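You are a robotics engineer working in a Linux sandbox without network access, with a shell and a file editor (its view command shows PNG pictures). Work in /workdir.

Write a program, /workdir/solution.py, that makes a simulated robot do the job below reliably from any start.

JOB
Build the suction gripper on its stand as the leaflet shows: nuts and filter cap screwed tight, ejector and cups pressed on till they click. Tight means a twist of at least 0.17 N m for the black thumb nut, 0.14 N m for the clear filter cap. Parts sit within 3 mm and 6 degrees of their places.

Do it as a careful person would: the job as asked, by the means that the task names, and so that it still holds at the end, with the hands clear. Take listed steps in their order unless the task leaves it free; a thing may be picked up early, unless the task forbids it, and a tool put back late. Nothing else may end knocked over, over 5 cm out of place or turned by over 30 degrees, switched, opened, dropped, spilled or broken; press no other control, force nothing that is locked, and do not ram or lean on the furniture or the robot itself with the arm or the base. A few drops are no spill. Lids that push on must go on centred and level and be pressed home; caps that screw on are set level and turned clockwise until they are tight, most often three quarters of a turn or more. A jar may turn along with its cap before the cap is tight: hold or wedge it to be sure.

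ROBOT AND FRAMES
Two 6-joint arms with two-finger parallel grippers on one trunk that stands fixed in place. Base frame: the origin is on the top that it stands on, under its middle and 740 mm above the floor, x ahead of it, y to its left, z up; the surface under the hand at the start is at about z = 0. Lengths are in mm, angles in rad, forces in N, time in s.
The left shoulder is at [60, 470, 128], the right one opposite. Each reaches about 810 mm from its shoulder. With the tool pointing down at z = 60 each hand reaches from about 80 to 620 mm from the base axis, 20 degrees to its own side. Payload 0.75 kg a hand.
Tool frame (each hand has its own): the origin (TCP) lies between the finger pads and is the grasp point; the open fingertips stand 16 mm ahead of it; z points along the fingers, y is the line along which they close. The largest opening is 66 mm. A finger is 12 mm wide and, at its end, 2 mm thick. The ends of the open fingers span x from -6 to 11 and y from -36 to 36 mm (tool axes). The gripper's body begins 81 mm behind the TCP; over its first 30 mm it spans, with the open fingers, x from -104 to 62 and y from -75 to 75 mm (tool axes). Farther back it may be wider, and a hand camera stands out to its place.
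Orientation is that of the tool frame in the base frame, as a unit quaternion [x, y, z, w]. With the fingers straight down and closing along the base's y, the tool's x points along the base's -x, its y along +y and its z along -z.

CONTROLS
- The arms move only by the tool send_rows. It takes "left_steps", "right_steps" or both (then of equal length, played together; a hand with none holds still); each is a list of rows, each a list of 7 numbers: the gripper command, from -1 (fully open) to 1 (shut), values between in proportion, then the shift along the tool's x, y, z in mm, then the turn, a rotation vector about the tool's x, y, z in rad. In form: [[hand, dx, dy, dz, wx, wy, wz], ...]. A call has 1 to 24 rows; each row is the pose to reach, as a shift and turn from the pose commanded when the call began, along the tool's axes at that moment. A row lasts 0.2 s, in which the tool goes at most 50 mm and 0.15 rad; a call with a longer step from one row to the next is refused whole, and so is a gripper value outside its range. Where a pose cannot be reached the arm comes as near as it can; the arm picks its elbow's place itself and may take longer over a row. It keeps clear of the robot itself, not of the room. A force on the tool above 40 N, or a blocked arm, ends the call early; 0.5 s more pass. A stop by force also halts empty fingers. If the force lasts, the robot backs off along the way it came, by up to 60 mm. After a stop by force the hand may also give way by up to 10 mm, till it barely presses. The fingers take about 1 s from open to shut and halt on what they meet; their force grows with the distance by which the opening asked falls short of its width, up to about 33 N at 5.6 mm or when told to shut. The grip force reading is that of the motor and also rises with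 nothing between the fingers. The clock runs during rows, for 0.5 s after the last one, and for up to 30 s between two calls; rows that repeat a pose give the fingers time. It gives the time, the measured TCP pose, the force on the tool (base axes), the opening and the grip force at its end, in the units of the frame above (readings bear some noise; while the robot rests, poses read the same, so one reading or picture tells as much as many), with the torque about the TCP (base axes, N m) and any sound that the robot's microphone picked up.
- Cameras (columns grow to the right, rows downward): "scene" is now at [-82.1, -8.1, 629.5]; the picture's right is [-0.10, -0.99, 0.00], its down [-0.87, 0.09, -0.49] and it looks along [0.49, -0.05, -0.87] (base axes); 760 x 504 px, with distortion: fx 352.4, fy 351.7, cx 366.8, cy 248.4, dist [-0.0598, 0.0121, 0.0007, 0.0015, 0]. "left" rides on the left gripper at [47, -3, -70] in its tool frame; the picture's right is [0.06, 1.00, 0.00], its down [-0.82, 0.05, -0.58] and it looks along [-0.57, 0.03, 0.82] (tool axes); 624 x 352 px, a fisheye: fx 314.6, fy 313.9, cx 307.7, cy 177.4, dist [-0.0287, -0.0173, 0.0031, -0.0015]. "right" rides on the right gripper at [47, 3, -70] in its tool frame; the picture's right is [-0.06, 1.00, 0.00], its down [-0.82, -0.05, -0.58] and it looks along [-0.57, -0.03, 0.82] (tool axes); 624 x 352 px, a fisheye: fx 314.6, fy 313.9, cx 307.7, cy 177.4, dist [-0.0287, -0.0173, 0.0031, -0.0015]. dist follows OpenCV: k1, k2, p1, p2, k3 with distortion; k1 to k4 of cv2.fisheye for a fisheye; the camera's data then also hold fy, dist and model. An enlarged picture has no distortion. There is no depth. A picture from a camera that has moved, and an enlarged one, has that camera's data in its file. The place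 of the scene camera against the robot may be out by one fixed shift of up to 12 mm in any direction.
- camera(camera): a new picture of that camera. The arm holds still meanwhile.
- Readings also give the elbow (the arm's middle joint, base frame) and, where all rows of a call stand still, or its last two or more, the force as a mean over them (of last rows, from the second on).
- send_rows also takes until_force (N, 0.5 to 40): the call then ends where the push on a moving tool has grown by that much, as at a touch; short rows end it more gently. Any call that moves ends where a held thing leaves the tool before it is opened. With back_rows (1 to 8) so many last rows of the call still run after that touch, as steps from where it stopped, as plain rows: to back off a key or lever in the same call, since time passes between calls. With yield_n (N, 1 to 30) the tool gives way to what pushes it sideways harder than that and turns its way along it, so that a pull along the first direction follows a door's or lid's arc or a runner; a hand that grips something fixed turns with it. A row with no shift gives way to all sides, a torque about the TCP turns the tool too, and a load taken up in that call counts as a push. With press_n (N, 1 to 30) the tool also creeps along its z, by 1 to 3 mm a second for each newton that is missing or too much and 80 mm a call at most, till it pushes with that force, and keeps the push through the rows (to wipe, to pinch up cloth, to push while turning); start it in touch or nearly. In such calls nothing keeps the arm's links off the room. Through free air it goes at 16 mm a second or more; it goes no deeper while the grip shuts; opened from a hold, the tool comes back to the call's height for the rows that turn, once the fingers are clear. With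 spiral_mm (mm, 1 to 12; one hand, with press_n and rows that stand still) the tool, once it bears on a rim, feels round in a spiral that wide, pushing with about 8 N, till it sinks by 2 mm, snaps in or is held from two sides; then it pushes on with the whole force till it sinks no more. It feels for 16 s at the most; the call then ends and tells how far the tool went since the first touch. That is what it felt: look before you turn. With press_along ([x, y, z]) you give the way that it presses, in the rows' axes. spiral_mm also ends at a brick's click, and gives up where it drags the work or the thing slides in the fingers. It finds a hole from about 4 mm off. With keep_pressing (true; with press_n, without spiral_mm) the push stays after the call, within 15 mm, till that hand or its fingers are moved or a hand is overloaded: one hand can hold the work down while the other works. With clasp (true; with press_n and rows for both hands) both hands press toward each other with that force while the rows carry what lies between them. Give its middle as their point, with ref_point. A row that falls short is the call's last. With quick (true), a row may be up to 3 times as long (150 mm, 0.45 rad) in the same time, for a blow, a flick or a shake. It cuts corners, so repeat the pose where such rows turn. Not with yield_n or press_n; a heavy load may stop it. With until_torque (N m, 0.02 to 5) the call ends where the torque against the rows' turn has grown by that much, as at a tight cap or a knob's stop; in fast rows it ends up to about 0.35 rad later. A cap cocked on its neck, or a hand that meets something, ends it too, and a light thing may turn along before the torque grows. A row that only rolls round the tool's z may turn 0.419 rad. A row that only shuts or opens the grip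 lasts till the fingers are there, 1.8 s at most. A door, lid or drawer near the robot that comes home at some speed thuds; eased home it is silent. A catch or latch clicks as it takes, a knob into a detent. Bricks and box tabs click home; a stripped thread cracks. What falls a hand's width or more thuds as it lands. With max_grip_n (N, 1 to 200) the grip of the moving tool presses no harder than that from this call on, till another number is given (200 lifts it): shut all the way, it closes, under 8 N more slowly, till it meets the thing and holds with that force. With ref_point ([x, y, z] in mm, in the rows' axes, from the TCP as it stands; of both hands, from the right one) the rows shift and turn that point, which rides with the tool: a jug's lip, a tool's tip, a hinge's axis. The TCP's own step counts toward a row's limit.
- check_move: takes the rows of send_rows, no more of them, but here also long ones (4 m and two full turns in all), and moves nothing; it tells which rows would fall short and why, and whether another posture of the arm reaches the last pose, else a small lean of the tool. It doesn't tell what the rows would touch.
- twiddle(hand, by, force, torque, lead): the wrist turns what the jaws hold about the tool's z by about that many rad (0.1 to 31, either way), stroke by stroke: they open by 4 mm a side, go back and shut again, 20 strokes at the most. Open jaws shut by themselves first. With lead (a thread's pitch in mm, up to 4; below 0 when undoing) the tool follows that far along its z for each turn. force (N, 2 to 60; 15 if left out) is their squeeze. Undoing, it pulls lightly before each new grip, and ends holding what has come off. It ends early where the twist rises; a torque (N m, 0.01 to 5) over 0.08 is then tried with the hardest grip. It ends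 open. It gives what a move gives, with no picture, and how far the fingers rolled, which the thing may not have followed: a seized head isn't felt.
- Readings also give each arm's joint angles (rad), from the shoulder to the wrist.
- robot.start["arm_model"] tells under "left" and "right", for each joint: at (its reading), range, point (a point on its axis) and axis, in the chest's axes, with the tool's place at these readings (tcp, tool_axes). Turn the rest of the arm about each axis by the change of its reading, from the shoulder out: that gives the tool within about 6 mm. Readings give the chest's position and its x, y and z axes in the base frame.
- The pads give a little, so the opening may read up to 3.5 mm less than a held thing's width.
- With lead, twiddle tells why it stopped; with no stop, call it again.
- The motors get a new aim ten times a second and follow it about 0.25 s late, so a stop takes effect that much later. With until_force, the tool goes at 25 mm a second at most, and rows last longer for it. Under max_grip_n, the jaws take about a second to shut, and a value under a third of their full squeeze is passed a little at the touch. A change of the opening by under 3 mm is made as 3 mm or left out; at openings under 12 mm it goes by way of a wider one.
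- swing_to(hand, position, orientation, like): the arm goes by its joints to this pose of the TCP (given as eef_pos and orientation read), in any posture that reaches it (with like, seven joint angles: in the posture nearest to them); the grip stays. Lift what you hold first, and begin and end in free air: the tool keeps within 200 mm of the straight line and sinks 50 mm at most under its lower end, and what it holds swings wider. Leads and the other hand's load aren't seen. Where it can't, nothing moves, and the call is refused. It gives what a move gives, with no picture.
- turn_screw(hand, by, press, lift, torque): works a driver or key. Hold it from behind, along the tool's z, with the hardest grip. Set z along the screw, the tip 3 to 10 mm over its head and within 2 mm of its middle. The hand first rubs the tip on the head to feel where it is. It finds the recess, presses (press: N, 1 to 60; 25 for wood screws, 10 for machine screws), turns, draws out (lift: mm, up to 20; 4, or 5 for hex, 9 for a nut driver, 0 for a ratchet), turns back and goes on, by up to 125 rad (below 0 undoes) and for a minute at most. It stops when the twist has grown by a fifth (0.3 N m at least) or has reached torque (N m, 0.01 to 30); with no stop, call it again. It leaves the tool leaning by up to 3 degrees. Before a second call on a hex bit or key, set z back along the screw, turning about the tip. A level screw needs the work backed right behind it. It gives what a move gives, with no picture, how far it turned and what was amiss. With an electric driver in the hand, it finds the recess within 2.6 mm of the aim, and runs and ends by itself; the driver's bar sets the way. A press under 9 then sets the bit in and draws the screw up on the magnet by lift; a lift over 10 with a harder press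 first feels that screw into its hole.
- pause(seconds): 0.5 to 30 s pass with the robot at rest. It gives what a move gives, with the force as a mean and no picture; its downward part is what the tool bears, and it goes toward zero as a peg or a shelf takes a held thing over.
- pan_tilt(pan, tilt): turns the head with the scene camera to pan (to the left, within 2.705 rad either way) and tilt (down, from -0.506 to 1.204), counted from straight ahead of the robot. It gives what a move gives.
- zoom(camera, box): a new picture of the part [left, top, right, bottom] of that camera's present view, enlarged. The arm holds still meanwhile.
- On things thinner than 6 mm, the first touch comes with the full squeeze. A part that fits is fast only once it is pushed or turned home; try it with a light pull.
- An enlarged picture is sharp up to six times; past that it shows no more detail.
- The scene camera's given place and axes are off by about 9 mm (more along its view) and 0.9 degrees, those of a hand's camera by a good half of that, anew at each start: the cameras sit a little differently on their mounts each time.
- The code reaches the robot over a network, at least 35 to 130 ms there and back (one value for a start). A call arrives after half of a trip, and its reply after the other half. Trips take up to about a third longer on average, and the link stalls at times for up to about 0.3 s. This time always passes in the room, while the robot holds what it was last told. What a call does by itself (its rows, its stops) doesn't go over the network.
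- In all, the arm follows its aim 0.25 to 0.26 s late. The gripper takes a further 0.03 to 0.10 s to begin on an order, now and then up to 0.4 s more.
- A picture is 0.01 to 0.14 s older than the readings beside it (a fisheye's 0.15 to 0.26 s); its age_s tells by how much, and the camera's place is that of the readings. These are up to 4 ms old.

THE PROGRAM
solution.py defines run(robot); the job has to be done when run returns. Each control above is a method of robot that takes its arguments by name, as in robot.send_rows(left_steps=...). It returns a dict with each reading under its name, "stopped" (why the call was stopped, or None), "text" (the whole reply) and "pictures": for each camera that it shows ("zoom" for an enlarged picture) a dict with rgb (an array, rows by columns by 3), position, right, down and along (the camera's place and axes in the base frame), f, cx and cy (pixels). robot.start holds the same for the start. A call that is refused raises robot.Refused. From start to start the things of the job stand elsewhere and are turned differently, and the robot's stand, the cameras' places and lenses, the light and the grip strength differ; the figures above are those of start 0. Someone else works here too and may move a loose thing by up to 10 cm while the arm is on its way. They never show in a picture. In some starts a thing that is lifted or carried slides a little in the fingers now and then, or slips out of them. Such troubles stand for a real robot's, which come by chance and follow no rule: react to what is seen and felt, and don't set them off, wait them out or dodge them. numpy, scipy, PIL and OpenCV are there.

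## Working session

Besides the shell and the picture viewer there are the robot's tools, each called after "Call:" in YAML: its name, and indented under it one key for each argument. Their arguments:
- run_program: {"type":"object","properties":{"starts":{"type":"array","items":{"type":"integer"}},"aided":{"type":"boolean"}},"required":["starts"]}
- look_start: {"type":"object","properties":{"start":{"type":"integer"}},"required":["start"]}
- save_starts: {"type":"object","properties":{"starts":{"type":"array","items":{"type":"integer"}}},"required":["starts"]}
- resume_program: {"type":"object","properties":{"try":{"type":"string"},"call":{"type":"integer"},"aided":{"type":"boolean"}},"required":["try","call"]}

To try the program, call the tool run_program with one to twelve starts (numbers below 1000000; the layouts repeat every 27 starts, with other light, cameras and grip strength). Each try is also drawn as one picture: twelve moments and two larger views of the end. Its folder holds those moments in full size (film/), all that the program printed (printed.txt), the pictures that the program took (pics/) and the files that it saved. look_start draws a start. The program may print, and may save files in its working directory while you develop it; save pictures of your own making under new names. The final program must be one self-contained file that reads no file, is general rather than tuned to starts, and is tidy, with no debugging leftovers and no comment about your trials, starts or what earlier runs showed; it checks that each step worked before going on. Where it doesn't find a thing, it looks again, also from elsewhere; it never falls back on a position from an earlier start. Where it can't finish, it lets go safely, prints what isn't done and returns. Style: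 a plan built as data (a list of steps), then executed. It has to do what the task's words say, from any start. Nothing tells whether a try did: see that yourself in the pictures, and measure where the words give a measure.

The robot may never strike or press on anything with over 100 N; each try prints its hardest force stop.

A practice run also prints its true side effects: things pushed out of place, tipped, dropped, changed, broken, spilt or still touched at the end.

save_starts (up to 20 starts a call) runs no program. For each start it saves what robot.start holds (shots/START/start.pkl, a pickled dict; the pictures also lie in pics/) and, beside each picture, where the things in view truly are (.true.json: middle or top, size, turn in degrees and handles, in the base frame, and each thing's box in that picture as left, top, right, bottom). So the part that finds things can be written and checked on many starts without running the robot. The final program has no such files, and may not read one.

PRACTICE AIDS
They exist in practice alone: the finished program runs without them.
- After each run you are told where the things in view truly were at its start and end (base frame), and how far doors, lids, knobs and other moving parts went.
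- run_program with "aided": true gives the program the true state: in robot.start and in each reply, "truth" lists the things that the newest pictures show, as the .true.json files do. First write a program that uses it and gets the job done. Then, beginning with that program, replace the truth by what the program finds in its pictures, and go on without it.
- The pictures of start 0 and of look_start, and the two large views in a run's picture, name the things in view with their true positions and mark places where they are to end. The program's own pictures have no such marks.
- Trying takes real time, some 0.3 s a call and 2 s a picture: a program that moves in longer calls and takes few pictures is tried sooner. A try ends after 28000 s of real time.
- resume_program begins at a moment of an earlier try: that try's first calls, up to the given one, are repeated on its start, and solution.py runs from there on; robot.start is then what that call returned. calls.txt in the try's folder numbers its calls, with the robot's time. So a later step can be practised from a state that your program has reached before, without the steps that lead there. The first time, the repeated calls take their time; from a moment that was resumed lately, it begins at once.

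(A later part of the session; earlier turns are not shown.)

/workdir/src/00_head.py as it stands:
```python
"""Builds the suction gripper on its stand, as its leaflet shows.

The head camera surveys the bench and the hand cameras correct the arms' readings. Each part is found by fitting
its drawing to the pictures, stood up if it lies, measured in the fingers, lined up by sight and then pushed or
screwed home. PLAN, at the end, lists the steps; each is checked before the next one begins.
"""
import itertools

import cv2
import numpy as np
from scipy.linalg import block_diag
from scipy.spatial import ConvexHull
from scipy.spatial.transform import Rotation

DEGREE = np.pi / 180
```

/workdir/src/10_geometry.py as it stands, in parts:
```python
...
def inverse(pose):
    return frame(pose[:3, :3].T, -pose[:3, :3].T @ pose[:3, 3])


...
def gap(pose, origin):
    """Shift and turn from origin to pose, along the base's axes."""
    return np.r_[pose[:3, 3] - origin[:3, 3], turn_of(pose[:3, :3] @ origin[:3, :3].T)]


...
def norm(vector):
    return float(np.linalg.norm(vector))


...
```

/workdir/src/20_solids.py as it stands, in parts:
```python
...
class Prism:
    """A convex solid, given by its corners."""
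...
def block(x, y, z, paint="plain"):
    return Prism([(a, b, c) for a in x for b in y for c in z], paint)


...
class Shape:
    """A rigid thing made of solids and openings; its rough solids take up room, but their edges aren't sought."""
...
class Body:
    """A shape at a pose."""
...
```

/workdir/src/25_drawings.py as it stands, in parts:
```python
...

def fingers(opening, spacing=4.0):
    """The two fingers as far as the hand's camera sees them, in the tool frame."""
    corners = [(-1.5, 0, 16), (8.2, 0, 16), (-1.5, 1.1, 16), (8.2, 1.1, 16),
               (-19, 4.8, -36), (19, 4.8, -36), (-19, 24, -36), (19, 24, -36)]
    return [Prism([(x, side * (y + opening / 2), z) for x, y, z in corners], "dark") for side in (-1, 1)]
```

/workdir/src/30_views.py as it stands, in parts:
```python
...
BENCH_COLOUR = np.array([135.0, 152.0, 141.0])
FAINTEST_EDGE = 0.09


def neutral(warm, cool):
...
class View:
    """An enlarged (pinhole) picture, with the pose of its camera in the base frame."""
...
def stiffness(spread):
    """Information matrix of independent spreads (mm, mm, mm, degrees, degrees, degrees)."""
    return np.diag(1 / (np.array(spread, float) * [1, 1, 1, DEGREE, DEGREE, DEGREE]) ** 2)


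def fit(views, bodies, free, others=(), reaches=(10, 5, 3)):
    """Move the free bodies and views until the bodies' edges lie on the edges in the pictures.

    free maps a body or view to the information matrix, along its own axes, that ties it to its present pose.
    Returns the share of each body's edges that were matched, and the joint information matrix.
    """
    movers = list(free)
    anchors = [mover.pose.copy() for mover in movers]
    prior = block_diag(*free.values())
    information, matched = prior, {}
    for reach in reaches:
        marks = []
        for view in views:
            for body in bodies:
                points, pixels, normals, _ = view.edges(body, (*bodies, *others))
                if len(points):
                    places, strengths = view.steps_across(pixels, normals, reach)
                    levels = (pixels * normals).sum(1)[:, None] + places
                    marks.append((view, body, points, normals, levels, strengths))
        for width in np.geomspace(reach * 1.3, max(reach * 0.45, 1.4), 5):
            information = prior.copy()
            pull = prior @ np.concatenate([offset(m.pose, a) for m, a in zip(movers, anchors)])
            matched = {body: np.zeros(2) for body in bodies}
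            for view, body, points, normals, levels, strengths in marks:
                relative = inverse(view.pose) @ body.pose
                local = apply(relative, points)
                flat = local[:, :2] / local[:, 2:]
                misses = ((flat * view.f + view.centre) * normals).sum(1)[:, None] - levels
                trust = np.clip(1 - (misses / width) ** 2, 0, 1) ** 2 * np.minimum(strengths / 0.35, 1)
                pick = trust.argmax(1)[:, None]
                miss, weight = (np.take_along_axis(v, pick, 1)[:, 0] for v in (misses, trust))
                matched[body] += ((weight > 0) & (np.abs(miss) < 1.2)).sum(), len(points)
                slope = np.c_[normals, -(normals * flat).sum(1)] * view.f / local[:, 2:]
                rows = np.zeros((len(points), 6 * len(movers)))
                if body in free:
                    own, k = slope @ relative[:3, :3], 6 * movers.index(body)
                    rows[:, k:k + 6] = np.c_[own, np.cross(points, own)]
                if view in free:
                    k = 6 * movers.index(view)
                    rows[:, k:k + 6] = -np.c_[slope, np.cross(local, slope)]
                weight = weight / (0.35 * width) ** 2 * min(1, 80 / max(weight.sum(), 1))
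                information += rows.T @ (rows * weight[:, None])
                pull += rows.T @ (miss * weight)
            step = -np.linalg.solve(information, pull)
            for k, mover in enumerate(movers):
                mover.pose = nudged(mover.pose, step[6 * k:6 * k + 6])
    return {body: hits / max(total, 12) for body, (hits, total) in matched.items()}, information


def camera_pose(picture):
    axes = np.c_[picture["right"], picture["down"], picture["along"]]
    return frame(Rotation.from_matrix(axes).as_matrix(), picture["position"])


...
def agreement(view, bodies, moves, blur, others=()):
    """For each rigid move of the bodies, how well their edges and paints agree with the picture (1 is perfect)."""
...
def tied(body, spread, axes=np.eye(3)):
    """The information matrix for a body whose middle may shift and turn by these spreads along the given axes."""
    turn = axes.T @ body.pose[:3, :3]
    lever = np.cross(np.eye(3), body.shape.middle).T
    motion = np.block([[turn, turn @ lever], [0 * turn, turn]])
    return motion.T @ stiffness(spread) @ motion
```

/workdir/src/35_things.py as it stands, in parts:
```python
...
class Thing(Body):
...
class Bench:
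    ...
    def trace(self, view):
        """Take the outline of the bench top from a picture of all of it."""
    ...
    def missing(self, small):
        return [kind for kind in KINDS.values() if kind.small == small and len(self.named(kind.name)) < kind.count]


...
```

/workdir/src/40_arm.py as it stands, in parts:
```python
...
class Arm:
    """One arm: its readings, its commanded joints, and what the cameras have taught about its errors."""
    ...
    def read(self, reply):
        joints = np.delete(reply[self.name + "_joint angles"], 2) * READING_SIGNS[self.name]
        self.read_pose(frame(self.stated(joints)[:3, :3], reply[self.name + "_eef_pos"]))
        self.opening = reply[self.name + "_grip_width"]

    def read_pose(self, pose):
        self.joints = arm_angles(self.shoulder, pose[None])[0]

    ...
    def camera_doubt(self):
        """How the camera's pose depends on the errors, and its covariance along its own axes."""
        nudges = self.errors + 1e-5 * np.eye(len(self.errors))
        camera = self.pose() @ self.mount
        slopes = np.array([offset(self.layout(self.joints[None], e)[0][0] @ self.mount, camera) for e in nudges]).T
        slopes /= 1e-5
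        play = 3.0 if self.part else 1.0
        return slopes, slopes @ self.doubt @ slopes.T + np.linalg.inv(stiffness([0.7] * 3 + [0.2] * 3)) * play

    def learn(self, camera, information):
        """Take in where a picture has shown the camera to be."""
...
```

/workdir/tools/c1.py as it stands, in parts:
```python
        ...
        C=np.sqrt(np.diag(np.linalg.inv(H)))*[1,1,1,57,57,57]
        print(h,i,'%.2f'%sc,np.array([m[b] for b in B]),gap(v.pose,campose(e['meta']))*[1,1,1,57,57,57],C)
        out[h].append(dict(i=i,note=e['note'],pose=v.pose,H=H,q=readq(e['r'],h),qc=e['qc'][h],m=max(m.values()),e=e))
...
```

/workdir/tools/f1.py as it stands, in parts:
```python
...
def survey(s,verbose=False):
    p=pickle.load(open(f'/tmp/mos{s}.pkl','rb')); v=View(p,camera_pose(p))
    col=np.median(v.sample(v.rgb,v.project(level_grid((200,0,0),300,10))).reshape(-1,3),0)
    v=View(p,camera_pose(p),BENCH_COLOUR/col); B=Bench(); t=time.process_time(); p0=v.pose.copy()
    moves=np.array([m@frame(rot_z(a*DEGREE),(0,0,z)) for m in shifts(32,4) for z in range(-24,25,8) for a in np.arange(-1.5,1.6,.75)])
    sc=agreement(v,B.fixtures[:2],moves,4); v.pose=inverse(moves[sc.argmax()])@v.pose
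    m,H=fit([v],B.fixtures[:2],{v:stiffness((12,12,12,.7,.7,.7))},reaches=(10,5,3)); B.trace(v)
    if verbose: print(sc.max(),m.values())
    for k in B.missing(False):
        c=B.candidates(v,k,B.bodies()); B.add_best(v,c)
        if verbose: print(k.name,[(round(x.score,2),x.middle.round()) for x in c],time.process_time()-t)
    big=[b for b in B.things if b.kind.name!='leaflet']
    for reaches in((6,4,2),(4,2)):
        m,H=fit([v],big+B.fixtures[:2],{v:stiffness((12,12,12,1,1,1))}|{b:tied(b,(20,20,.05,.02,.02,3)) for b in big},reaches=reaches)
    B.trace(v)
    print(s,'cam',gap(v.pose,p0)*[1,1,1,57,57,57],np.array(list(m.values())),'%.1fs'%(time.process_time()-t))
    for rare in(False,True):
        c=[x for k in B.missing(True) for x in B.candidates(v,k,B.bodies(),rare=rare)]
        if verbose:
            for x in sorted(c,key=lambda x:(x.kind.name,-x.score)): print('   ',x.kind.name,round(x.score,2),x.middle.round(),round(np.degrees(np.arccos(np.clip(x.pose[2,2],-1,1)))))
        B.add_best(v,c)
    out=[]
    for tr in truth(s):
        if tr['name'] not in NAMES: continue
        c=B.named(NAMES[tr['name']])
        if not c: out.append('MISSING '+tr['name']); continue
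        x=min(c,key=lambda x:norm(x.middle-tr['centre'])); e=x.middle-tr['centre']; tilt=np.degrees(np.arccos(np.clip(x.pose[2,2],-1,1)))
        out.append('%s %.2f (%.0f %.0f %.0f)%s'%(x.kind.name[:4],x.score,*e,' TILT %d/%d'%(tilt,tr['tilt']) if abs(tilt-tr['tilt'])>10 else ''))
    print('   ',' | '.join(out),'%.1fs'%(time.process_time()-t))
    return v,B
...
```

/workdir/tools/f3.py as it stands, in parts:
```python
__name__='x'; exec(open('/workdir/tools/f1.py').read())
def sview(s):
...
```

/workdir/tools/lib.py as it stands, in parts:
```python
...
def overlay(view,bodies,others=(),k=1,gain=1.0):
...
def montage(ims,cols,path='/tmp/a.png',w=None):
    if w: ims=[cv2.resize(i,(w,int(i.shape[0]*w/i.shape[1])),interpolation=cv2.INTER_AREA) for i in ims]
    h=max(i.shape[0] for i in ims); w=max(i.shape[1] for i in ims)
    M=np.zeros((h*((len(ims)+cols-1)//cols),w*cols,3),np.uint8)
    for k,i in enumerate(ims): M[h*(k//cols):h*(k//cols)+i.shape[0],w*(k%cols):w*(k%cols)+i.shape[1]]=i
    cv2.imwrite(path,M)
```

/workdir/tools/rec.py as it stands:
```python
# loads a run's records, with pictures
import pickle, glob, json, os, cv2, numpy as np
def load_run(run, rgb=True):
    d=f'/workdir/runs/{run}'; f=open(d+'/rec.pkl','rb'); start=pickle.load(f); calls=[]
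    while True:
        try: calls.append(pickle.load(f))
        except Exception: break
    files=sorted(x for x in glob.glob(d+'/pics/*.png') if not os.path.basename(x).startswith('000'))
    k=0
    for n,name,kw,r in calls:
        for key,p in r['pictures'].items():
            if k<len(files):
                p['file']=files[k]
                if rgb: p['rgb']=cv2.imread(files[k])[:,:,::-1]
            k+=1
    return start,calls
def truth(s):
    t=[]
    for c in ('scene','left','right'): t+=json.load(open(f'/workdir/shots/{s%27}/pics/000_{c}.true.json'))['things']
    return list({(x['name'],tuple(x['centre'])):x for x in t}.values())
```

View /tmp/a.png

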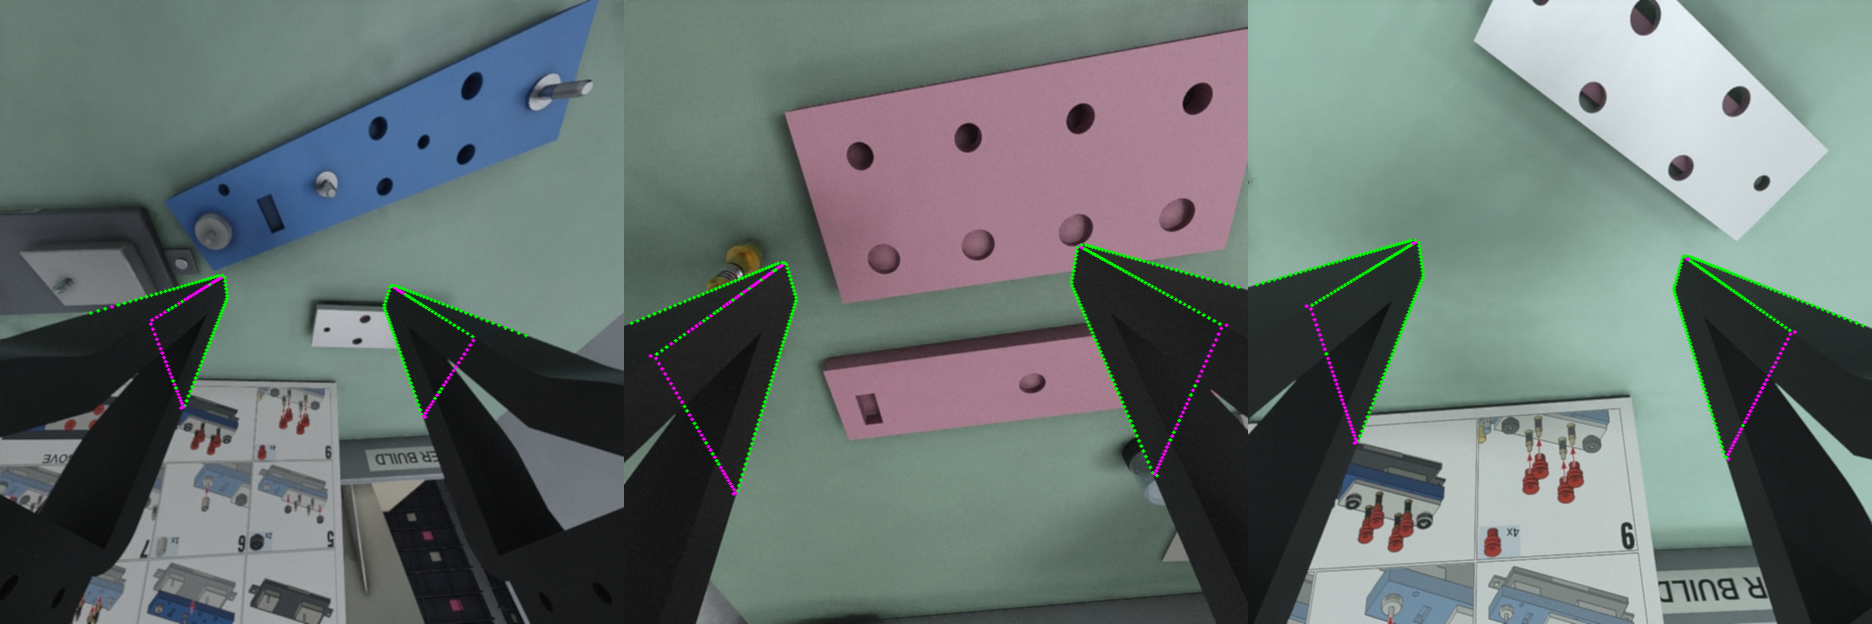

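```bash
cd /workdir; python - <<'E'
s=open('src/25_drawings.py').read()
a=s.index('def fingers(')
s=s[:a]+'''@functools.cache
def hand_shape(opening):
    """A hand in its tool frame, with its fingers so many mm apart."""
    blade = [(x, y, z) for z, xs, ys in ((16, (-1.6, 8.5), (0, 1.5)), (-25, (-16.5, 16.5), (4.3, 19.3)))
             for x in xs for y in ys]
    root = [(x, y, z) for z, half, outer in ((-24, 16.5, 20), (-38, 24, 29), (-81, 30, 29))
            for x in (-half, half) for y in (4.5, outer)]
    blades, roots = ([Prism([(x, side * (y + opening / 2), z) for x, y, z in corners], "dark") for side in (-1, 1)]
                     for corners in (blade, root))
    spur = Prism([(x, y, z) for x, z in ((-102, -96), (-64, -114), (-73, -134), (-111, -117)) for y in (-21, 21)])
    palm = [block((-28, 28), (-62, 62), (-105, -81)), block((-32, 32), (-32, 32), (-200, -105)), spur]
    return Shape(*blades, rough=[*roots, *palm], spacing=12)
'''
open('src/25_drawings.py','w').write(s)
s=open('src/00_head.py').read().replace('import itertools','import functools\nimport itertools'); open('src/00_head.py','w').write(s)
s=open('src/30_views.py').read()
s+='''

def locate(view, bodies, mover, information, others=(), loose=()):
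    """Find the pose of the mover, which is the view or the one body, within the spread that its information allows.

    Loose bodies may give a little meanwhile. Returns the bodies' agreement there, and the information then.
    """
    start, root = mover.pose, np.linalg.cholesky(np.linalg.inv(information))
    middles = np.array([body.middle for body in bodies])
    depth = max(np.linalg.norm(middles - view.pose[:3, 3], axis=1).min(), 80)
    lever = depth if mover is view else mover.shape.radius
    spread = np.linalg.norm(root * np.repeat([1, lever], 3)[:, None]) * view.f / depth / 1.5
    best, share = np.zeros(6), 1.3
    while share * spread > 2.5:
        draws = best + share * DRAWS[:3000 if share > 1 and spread > 10 else 900]
        steps = draws @ root.T
        nudges = np.tile(np.eye(4), (len(steps), 1, 1))
        nudges[:, :3, :3], nudges[:, :3, 3] = Rotation.from_rotvec(steps[:, 3:]).as_matrix(), steps[:, :3]
        moves = mover.pose @ np.linalg.inv(start @ nudges) if mover is view else start @ nudges @ inverse(mover.pose)
        scores = agreement(view, bodies, moves, np.clip(share * spread / 4, 1.5, 8), others)
        choice = (scores - 0.003 * (draws ** 2).sum(1)).argmax()
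        best, mover.pose, share = draws[choice], start @ nudges[choice], share * 0.42
    kept = {body: body.pose for body in loose}
    free = {mover: information} | {body: tied(body, (0.8, 0.8, 0.2, 0.05, 0.05, 0.25)) for body in loose}
    known = fit([view], bodies, free, others, (6, 4, 2), {mover: start})
    result = float(agreement(view, bodies, np.eye(4)[None], 1.5, others)[0])
    for body, pose in kept.items():
        body.pose = pose
    return result, np.linalg.inv(np.linalg.inv(known)[:6, :6])
'''
s=s.replace('FAINTEST_EDGE = 0.09\n','FAINTEST_EDGE = 0.09\nDRAWS = np.vstack([np.zeros(6), np.random.default_rng(0).normal(size=(3000, 6))])\n')
s=s.replace('def fit(views, bodies, free, others=(), reaches=(10, 5, 3)):','def fit(views, bodies, free, others=(), reaches=(10, 5, 3), anchors=None):')
s=s.replace('''ties it to its present pose.
    Returns the share of each body's edges that were matched, and the joint information matrix.''','''ties it to its anchor, or else
    to its present pose. Returns the joint information matrix.''')
s=s.replace("anchors = [mover.pose.copy() for mover in movers]","anchors = [(anchors or {}).get(mover, mover.pose) for mover in movers]")
s=s.replace("    information, matched = prior, {}\n","    information = prior\n").replace("            matched = {body: np.zeros(2) for body in bodies}\n","").replace("                matched[body] += ((weight > 0) & (np.abs(miss) < 1.2)).sum(), len(points)\n","")
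s=s.replace("    return {body: hits / max(total, 12) for body, (hits, total) in matched.items()}, information","    return information")
open('src/30_views.py','w').write(s)
s=open('tools/f1.py').read()
a=s.index('    moves=np.array'); b=s.index('    for k in B.missing(False)')
s=s[:a]+"    sc,H=locate(v,B.fixtures[:2],v,stiffness((11,11,14,.7,.7,.7))); B.trace(v)\n"+s[b:]
s=s.replace("m,H=fit([v],big","H=fit([v],big").replace("np.array(list(m.values()))","'%.2f'%sc")
open('tools/f1.py','w').write(s)
s=open('src/40_arm.py').read()
s=s.replace("stiffness([0.7] * 3 + [0.2] * 3)","stiffness([1.0] * 3 + [0.25] * 3)")
open('src/40_arm.py','w').write(s)
E
python tools/f1.py q 0 1 2 3 4 5 6 8 9 11 12 13 | cut -c1-250
cat > tools/g2.py <<'E'
exec(open('/workdir/tools/lib.py').read()); exec(open('/workdir/tools/rec.py').read())
class Fake:
    def __init__(s,start): s.start=start
ims=[]
for s in map(int,sys.argv[1:]):
    st,C=load_run(f'013_start{s}'); Z=[c[3]['pictures']['zoom'] for c in C if c[1]=='zoom']
    T=[Thing(KINDS[n],q) for n,q in pickle.load(open(f'/tmp/sv{s}.pkl','rb'))[1]]; big=[t for t in T if not t.kind.small and t.kind.name!='leaflet']
    for h,ids in(('left',(17,19,21)),('right',(23,25,27))):
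        a=Arm(Fake(st),h); t0=time.process_time(); hs=hand_shape(66)
        v=View(Z[ids[0]],a.stated_mount); col=np.median(v.rgb[20:250].reshape(-1,3),0)
        x=np.log(v.rgb[:300:3,::3].reshape(-1,3)+6); x=x[(x[:,1]-.6*x[:,0]-.4*x[:,2]>0.04)&(x[:,2]-x[:,0]<0.35)&(x[:,1]>4.2)]; bal=BENCH_COLOUR/(np.exp(np.median(x,0))-6)
        v=View(Z[ids[0]],a.stated_mount,bal); sc,H=locate(v,[Body(hs,np.eye(4))],v,stiffness((4.5,4.5,4.5,.5,.5,.5))); a.mount=v.pose
        print(s,h,'mount %.2f'%sc,gap(a.mount,a.stated_mount)*[1,1,1,57,57,57],bal,end='\n     ')
        for i in ids:
            a.read_pose(camera_pose(Z[i])@inverse(a.stated_mount)); a.fix=np.eye(4); p=a.pose()
            v=View(Z[i],p@a.mount,bal); v.covers=[Body(hs,p)]
            sc,H=locate(v,big,v,np.linalg.inv(a.camera_doubt()[1]),T,big)
            g=gap(v.pose@inverse(a.mount),p); a.learn(v.pose,H); print('%.2f'%sc,'%.1fmm %.1fdeg'%(norm(g[:3]),norm(g[3:])*57),end=' | ')
            if sc<0.45: v.covers=[Body(hs,a.pose())]; ims.append(overlay(v,T))
        print((a.errors[:6]*1000).round(),'%.1fs'%(time.process_time()-t0))
if ims: montage(ims[:8],4,w=490)
E
python tools/g2.py 0 1 2 3 4 5 6 8 9 11 12 13
```

```text
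0 cam [  3.02  -5.66 -14.34  -0.13   0.86   0.29] 0.72 1.9s
    mani 0.94 (-0 3 0) | keep 0.71 (-0 1 -0) | filt 0.68 (-2 2 -0) | plun 0.64 (-2 1 -1) | plun 0.60 (-0 1 -0) | plun 0.63 (-1 1 -1) | plun 0.65 (-1 1 -1) | nut 0.75 (-1 2 -1) | nut 0.76 (-0 2 -1) | cap 0.67 (-3 2 -0) | ejec 0.72 (-1 0 0) | cup 0.69 
1 cam [ -3.57 -13.1  -19.47   0.5   -0.11  -0.27] 0.75 2.1s
    mani 0.94 (-1 -0 -0) | keep 0.80 (-1 -1 0) | filt 0.55 (-1 0 -0) | plun 0.63 (-1 -0 -1) | plun 0.61 (-1 0 -1) | plun 0.67 (-1 1 -1) | plun 0.68 (-1 1 -1) | nut 0.75 (-2 0 -0) | nut 0.69 (-1 -1 -1) | cap 0.67 (-2 1 -0) | ejec 0.60 (-2 0 0) | cup 0
2 cam [-5.65 -0.49 -6.92 -0.12 -0.06  0.38] 0.70 1.8s
    mani 0.84 (-0 2 -0) | keep 0.67 (0 2 0) | filt 0.64 (-1 1 -0) | plun 0.67 (-2 2 -1) | plun 0.67 (-2 1 -0) | plun 0.64 (-0 2 -0) | plun 0.65 (-0 1 -0) | nut 0.76 (-0 2 -1) | nut 0.73 (-2 1 -0) | cap 0.60 (-1 2 -0) | ejec 0.67 (-1 2 0) | cup 0.73 (
3 cam [-10.79   1.91   5.89  -0.41   0.52   0.73] 0.77 1.7s
    mani 0.95 (-1 -1 -0) | keep 0.93 (-1 -0 -0) | filt 0.62 (-2 0 -0) | plun 0.63 (-1 0 -1) | plun 0.67 (-1 1 -1) | plun 0.62 (-1 0 -1) | plun 0.69 (-1 1 -1) | nut 0.79 (-2 0 -0) | nut 0.75 (-2 0 -1) | cap 0.68 (-2 1 -0) | ejec 0.70 (-0 1 0) | cup 0.
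4 cam [ 0.12  7.11 17.28 -0.51  0.32  0.8 ] 0.71 1.7s
    mani 0.94 (-1 3 0) | keep 0.75 (-2 1 -0) | filt 0.74 (-2 2 0) | plun 0.66 (-2 3 -0) | plun 0.61 (-1 2 -1) | plun 0.60 (-1 2 -1) | plun 0.64 (-5 2 -1) | nut 0.77 (-1 2 -1) | nut 0.69 (-2 2 -1) | cap 0.66 (-2 3 0) | ejec 0.73 (-2 2 0) | cup 0.74 (-
5 cam [ -3.04  -2.79 -19.66   0.6    0.47   0.94] 0.74 1.5s
    mani 0.95 (-2 -0 -0) | keep 0.79 (-2 0 -0) | filt 0.60 (-2 1 -0) | plun 0.64 (-3 0 1) | plun 0.67 (-1 1 -1) | plun 0.68 (-2 1 -1) | plun 0.65 (-1 -0 -0) | nut 0.74 (-3 1 1) | nut 0.68 (-1 0 -2) | cap 0.64 (-2 1 -0) | ejec 0.74 (-1 0 -0) | cup 0.7
6 cam [-6.04  7.07 -9.7  -0.28 -0.07 -0.29] 0.71 1.6s
    mani 0.86 (0 2 0) | keep 0.63 (0 2 0) | filt 0.66 (-0 2 -0) | plun 0.61 (0 2 -0) | plun 0.65 (-1 1 -0) | plun 0.67 (-1 1 -0) | plun 0.67 (-1 1 -0) | nut 0.69 (1 2 -2) | nut 0.76 (-2 2 -0) | cap 0.69 (-1 2 -0) | ejec 0.66 (-2 1 -0) | cup 0.66 (-2 
8 cam [-9.7   6.62  2.66 -0.02  0.41  0.12] 0.72 1.5s
    mani 0.95 (-1 -1 -0) | keep 0.82 (-1 -1 0) | filt 0.68 (-1 0 -0) | plun 0.64 (-2 0 -1) | plun 0.67 (-2 1 -1) | plun 0.60 (-1 -0 -1) | plun 0.63 (-2 1 -0) | nut 0.72 (-1 -0 -0) | nut 0.75 (-1 1 -1) | cap 0.55 (-2 1 -0) | ejec 0.57 (-1 0 0) | cup 0
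9 cam [12.18  6.05  1.18  0.27  0.98 -0.19] 0.69 1.9s
    mani 0.87 (0 2 0) | keep 0.72 (-0 2 0) | filt 0.65 (-1 1 -0) | plun 0.66 (1 2 -0) | plun 0.64 (-1 0 -0) | plun 0.66 (-3 2 -1) | plun 0.67 (-2 1 -1) | nut 0.74 (0 2 -1) | nut 0.75 (-2 2 -1) | cap 0.58 (-1 2 -0) | ejec 0.68 (-3 2 0) | cup 0.74 (0 2
11 cam [ -3.12   5.26 -20.94   0.01   0.18  -0.2 ] 0.72 2.0s
    mani 0.90 (-1 -0 -0) | keep 0.79 (-1 -0 -0) | filt 0.62 (-1 0 -0) | plun 0.66 (-1 0 -0) | plun 0.66 (-1 -1 -0) | plun 0.63 (-1 0 -0) | plun 0.65 (-1 0 -0) | nut 0.73 (-3 1 1) | nut 0.76 (-2 1 -1) | cap 0.71 (-1 1 -0) | ejec 0.68 (-3 2 2) | cup 0.
12 cam [ 11.44  -2.75 -10.88   0.1   -0.12  -0.29] 0.73 1.8s
    mani 0.89 (0 2 -0) | keep 0.81 (-0 2 -0) | filt 0.74 (-1 2 -0) | plun 0.58 (-9 1 12) | plun 0.65 (-0 1 -0) | plun 0.61 (-0 0 -0) | plun 0.61 (-1 1 -0) | nut 0.69 (0 -0 -3) | nut 0.84 (-1 1 -1) | cap 0.68 (-2 2 -0) | ejec 0.72 (-2 2 -0) | cup 0.58
13 cam [ 10.36  -2.27 -11.42   0.81   0.87  -0.6 ] 0.73 1.8s
    mani 0.84 (0 2 -0) | keep 0.74 (-1 1 -0) | filt 0.59 (-2 1 -0) | plun 0.64 (-1 1 -1) | plun 0.64 (-0 1 -1) | plun 0.63 (-0 1 -0) | plun 0.62 (-1 0 -1) | nut 0.76 (-3 2 -0) | nut 0.63 (4 0 -0) | cap 0.59 (-3 2 0) | ejec 0.71 (-1 1 0) | cup 0.72 (-
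0 left mount 0.78 [ 1.79 -2.64  4.07  0.05  0.46 -0.37] [1.27 1.2  1.17]
     0.82 6.0mm 7.6deg | 0.86 2.9mm 0.5deg | 0.85 0.8mm 0.2deg | [-55.   3.   0. 104. -33. -14.] 0.9s
0 right mount 0.78 [ 2.07 -1.85  2.87 -0.21  0.14  0.13] [1.17 1.12 1.14]
     0.90 2.9mm 6.2deg | 0.88 3.2mm 0.4deg | 0.79 1.3mm 0.4deg | [-34.   5. -11.  46.  43.  45.] 0.8s
1 left mount 0.76 [ 2.97  0.94 -4.42  0.13 -0.81 -0.01] [0.93 0.95 1.  ]
     0.83 5.7mm 6.2deg | 0.84 1.8mm 0.3deg | 0.86 1.4mm 0.1deg | [-30.  11. -14.  76.   5.  23.] 0.8s
1 right mount 0.86 [-2.95  1.12 -2.48  0.18 -0.14  0.19] [1.05 1.01 1.08]
     0.90 4.1mm 2.3deg | 0.86 0.4mm 0.2deg | 0.78 0.9mm 0.1deg | [ -0.  11. -10. -23.  20.  28.] 0.8s
2 left mount 0.82 [ 0.78  3.52 -0.32 -0.22  0.05 -0.52] [0.79 0.78 0.8 ]
     0.80 6.3mm 4.5deg | 0.87 3.9mm 0.1deg | 0.85 3.4mm 0.3deg | [ 42. -10.  10. -75.  25.  75.] 0.8s
2 right mount 0.84 [ 1.    0.31 -2.32  0.38 -0.27 -0.04] [1.04 1.06 1.12]
     0.90 0.7mm 1.0deg | 0.84 1.3mm 0.3deg | 0.80 1.7mm 0.4deg | [ 1.  4. -7. -7.  6. -7.] 0.8s
3 left mount 0.85 [ 5.37 -0.39 -5.27  0.22 -0.   -0.11] [0.89 0.82 0.82]
     0.89 3.6mm 6.5deg | 0.84 1.6mm 0.2deg | 0.73 0.9mm 0.6deg | [ -1.   6. -13.  18.  25. 101.] 0.7s
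3 right mount 0.73 [ 13.87   4.48 -12.15   0.11   0.59   0.03] [1.05 1.02 1.05]
     0.82 8.6mm 3.6deg | 0.88 2.8mm 0.4deg | 0.77 1.7mm 0.8deg | [-11.  18. -21. -34.  53. -13.] 0.8s
4 left mount 0.79 [ 1.77  2.45  2.27  0.07  0.15 -0.24] [1.06 1.06 1.08]
     0.85 3.6mm 1.9deg | 0.90 1.7mm 0.4deg | 0.81 1.1mm 0.1deg | [  7. -13.  13. -31.  -9.  -2.] 0.7s
4 right mount 0.79 [-2.65  4.13  1.89  0.4   0.65  0.25] [1.12 1.08 1.11]
     0.91 8.3mm 4.8deg | 0.85 1.8mm 0.4deg | 0.77 0.9mm 0.4deg | [-19. -10.  -1.  75.   2.   5.] 0.8s
5 left mount 0.79 [ 3.58 -3.57 -8.69 -0.08  0.1  -0.16] [1.09 1.07 1.08]
     0.83 3.7mm 3.9deg | 0.79 2.5mm 0.7deg | 0.81 1.3mm 0.1deg | [-36.  12.  -9.  72.  -8. -74.] 0.8s
5 right mount 0.79 [ 0.77 -0.84 -5.64  0.19  0.78 -0.17] [1.24 1.19 1.19]
     0.87 4.1mm 2.0deg | 0.85 1.2mm 0.3deg | 0.77 1.2mm 0.2deg | [  7. -13.  15.  13. -30.  13.] 0.8s
6 left mount 0.81 [  3.15  -0.66 -11.04  -0.14   0.03   0.23] [0.96 0.93 1.02]
     0.90 3.8mm 1.5deg | 0.84 2.5mm 0.2deg | 0.84 1.7mm 0.1deg | [ 10.  -6.   7. -10.   4. -11.] 0.8s
6 right mount 0.80 [-2.54  2.87 -0.15 -0.24  0.13  0.63] [1.1  1.02 1.08]
     0.91 5.5mm 5.9deg | 0.87 1.8mm 0.4deg | 0.74 1.3mm 0.1deg | [ -1. -13.  10.  34. -25.  83.] 0.7s
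8 left mount 0.79 [-2.92 -0.83  2.8  -0.45 -0.57  0.21] [1.06 0.99 0.97]
     0.71 5.9mm 3.0deg | 0.84 3.4mm 1.0deg | 0.85 1.2mm 0.4deg | [ 29.  -2.  -6. -56.  35.  35.] 0.8s
8 right mount 0.83 [-8.15  1.32 -1.49 -0.11  0.09  0.65] [1.05 0.99 1.  ]
     0.91 1.4mm 3.1deg | 0.84 1.8mm 0.2deg | 0.78 0.9mm 0.1deg | [ 22.  -0.   1. -28. -11. -13.] 0.7s
9 left mount 0.83 [-1.57  2.68 -4.28 -0.28 -0.26 -0.26] [0.81 0.84 0.9 ]
     0.87 7.2mm 4.2deg | 0.87 1.7mm 0.3deg | 0.79 0.9mm 0.3deg | [11.  5. -9. 13. 36. 70.] 0.7s
9 right mount 0.82 [ 2.63  4.39 -3.71  0.01 -0.14  0.05] [0.99 0.98 1.06]
     0.91 2.3mm 3.6deg | 0.79 3.0mm 0.3deg | 0.75 2.3mm 0.4deg | [ 24.  17. -10. -50.   1.  -1.] 0.8s
11 left mount 0.82 [-1.12  3.28 -2.58 -0.01 -0.19 -0.57] [0.93 0.92 0.96]
     0.87 2.4mm 3.1deg | 0.81 1.4mm 0.3deg | 0.84 1.1mm 0.1deg | [-29.   0.  -2.  54. -13. -44.] 0.8s
11 right mount 0.78 [-3.39 -1.31  5.95  0.45  0.85 -0.18] [1.12 1.09 1.12]
     0.90 2.9mm 3.3deg | 0.86 1.6mm 0.3deg | 0.76 0.8mm 0.3deg | [-21.   1.  -4.  44.  20.   4.] 0.7s
12 left mount 0.79 [-5.55  1.47  1.34 -0.1  -0.18 -0.68] [0.81 0.81 0.87]
     0.83 9.4mm 5.6deg | 0.83 0.7mm 0.4deg | 0.84 1.1mm 0.3deg | [-10.  17. -19.  66.  29.  39.] 0.9s
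12 right mount 0.80 [ 4.05 -1.95 -1.02  0.3   0.2   0.46] [1.1  1.09 1.18]
     0.89 4.4mm 2.8deg | 0.81 4.5mm 0.5deg | 0.80 3.0mm 0.1deg | [ 32.   6.  -4. -34. -28.  56.] 0.8s
13 left mount 0.74 [ 4.12 -1.36 -6.3  -0.16  0.11 -0.13] [1.04 0.98 1.03]
     0.84 2.8mm 3.7deg | 0.82 0.3mm 0.2deg | 0.85 0.7mm 0.1deg | [-3.  4. -2. 18.  9. 52.] 0.7s
13 right mount 0.75 [-6.66 -0.27  4.58  0.47 -0.25  0.35] [1.09 1.06 1.12]
     0.87 11.0mm 6.9deg | 0.84 2.5mm 0.6deg | 0.74 1.6mm 0.5deg | [-22. -24.  19.  95. -24.  16.] 0.7s
```

```bash
cd /workdir; grep -n "def \|^class " exp/base0.py | head -40; sed -n 1,60p exp/e7.py | cut -c1-220 | head -70; python - <<'E'
import pickle,numpy as np
for s in (0,1,2,3,4,5,6,8,9,11,12,13):
    _,T,o=pickle.load(open(f'/tmp/sv{s}.pkl','rb'))
    ys=np.arange(-800,800.); f=lambda p:-(p@o[:,:2].T+o[:,2]).max(1)
    r=[ys[f(np.c_[0*ys+x,ys])>0][[0,-1]] for x in (200,500)]; xs=np.arange(-300,900.); q=xs[f(np.c_[xs,0*xs-250])>0][[0,-1]]
    print(s,r,q,[(n,p[:3,3].round(),round(np.degrees(np.arctan2(p[1,0],p[0,0])))) for n,p in T if n in('stand','leaflet')])
E
```

```text
1:class Rig:
2:    def __init__(s,robot):
6:    def keep(s,tag,r,**kw):
10:    def rows(s,h,qs,g):
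15:    def send(s,paths,tag='',**kw):
23:    def goto(s,targets,hold=0,tag='goto',step=30,**kw):
35:    def pic(s,c,box=None,tag=''):
43:    def save(s): pickle.dump(s.log,open('log.pkl','wb'))
def tilted(yaw,tilt,roll=0): return down(np.radians(yaw))@ry(np.radians(tilt))@rx(np.radians(roll))
BAND=np.array([5.5,12,10,4.5,4,5])/1000
def run(robot):
    R=Rig(robot); rng=np.random.default_rng(1)
    def swing(h):
        T=fk(h,R.qc[h]); r=robot.swing_to(hand=h,position=T[:3,3].tolist(),orientation=Rot.from_matrix(T[:3,:3]).as_quat().tolist(),like=list(R.r[h+'_joint angles'])); R.r=r; R.keep('swing',r)
    try:
        R.goto({'right':frame(down(0),[380,-440,250]),'left':frame(down(0),[380,470,250])},hold=2)
        swing('left'); swing('right')
        for pan,tilt in((0,1.0),(-0.9,0.9),(0.9,0.9)):
            robot.pan_tilt(pan=pan,tilt=tilt); R.pic('scene',[0,0,760,504],'pan')
        robot.pan_tilt(pan=0,tilt=1.0)
        # hand outline
        R.goto({'right':frame(down(0),[250,-200,200])})
        for Rt,p in((rz(np.pi/2)@tilted(0,-80)@rz(np.pi/2),[200,-20,200]),(rz(np.pi/2)@tilted(0,-80),[200,-20,200]),(tilted(90,0),[220,-80,120])):
            R.goto({'right':frame(Rt,p)},hold=2); R.pic('scene',[250,100,670,380],'hand')
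        R.goto({'right':frame(tilted(0,0),[270,-60,130])},hold=2)
        for mode in range(4):
          for rep in range(2):
            T=frame(tilted(0,0),np.array([270,-60,130])+rng.uniform(-20,20,3)); q=ik('right',T,R.qc['right']); aim=q.copy()
            up=ik('right',frame(T[:3,:3],T[:3,3]+[0,0,15]),q)-q
            back=np.where(up<0,-1,1)*np.maximum(np.abs(up),3.5*BAND)
            for k in range(6):
                if mode==0: path=[aim+back]*2+[aim+back*s for s in(0.75,0.5,0.25,0)]
                elif mode==1: path=[aim+back]*2+[aim+back*s for s in np.linspace(0.9,0,10)]+[aim]*4
                elif mode==2: A=BAND*[1,1,-1,1,1,1]; path=[aim+A*a*(-1)**(i//2) for i,a in enumerate(np.repeat([3,2.5,2,1.6,1.3,1,0.7],2))]+[aim]
                else: path=[aim]*3
                r=R.send({'right':path},'rep'); R.log[-1].update(mode=mode,k=k,goal=q)
                e=q-readq(r,'right'); aim=aim+e*(1 if k==0 else 0.6)
            d=ik('right',frame(T[:3,:3],T[:3,3]-[0,0,10]),q)-q
            for s in(0.5,1): r=R.send({'right':[aim+d*(s-0.25),aim+d*s]},'rep'); R.log[-1].update(mode=mode,k=10,goal=q+d*s)
    finally: R.save()
0 [array([-563.,  631.]), array([-563.,  628.])] [-83. 701.] [('leaflet', array([461.,  94.,   0.]), -96), ('stand', array([295.,  31.,  -0.]), -90)]
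1 [array([-564.,  627.]), array([-567.,  625.])] [-87. 705.] [('leaflet', array([418., 151.,   0.]), -90), ('stand', array([294.,  29.,  -0.]), -90)]
2 [array([-563.,  546.]), array([-563.,  627.])] [-102.  667.] [('leaflet', array([415., 167.,   0.]), -89), ('stand', array([295.,  30.,  -0.]), -90)]
3 [array([-615.,  575.]), array([-615.,  575.])] [-135.  651.] [('leaflet', array([424.,  99.,   0.]), -89), ('stand', array([244., -21.,  -0.]), -90)]
4 [array([-566.,  627.]), array([-564.,  625.])] [-187.  604.] [('leaflet', array([376., 147.,   0.]), -95), ('stand', array([194.,  31.,  -0.]), -90)]
5 [array([-615.,  575.]), array([-615.,  575.])] [-83. 703.] [('leaflet', array([480.,  59.,   0.]), -92), ('stand', array([294., -21.,  -0.]), -90)]
6 [array([-563.,  628.]), array([-563.,  629.])] [-92. 703.] [('leaflet', array([444., 183.,   0.]), -84), ('stand', array([295.,  31.,  -0.]), -90)]
8 [array([-563.,  623.]), array([-563.,  623.])] [-86. 703.] [('leaflet', array([463.,  78.,   0.]), -90), ('stand', array([294.,  29.,  -0.]), -90)]
9 [array([-563.,  631.]), array([-563.,  628.])] [-135.  652.] [('leaflet', array([426.,  83.,  -0.]), -86), ('stand', array([245.,  30.,   0.]), -90)]
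11 [array([-563.,  623.]), array([-563.,  623.])] [-86. 703.] [('leaflet', array([488., 119.,   0.]), -91), ('stand', array([294.,  29.,  -0.]), -90)]
12 [array([-563.,  631.]), array([-563.,  629.])] [-83. 701.] [('leaflet', array([454.,  97.,   0.]), -87), ('stand', array([295.,  30.,  -0.]), -90)]
13 [array([-563.,  627.]), array([-563.,  627.])] [-83. 701.] [('leaflet', array([432., 192.,   0.]), -85), ('stand', array([294.,  30.,  -0.]), -90)]
```

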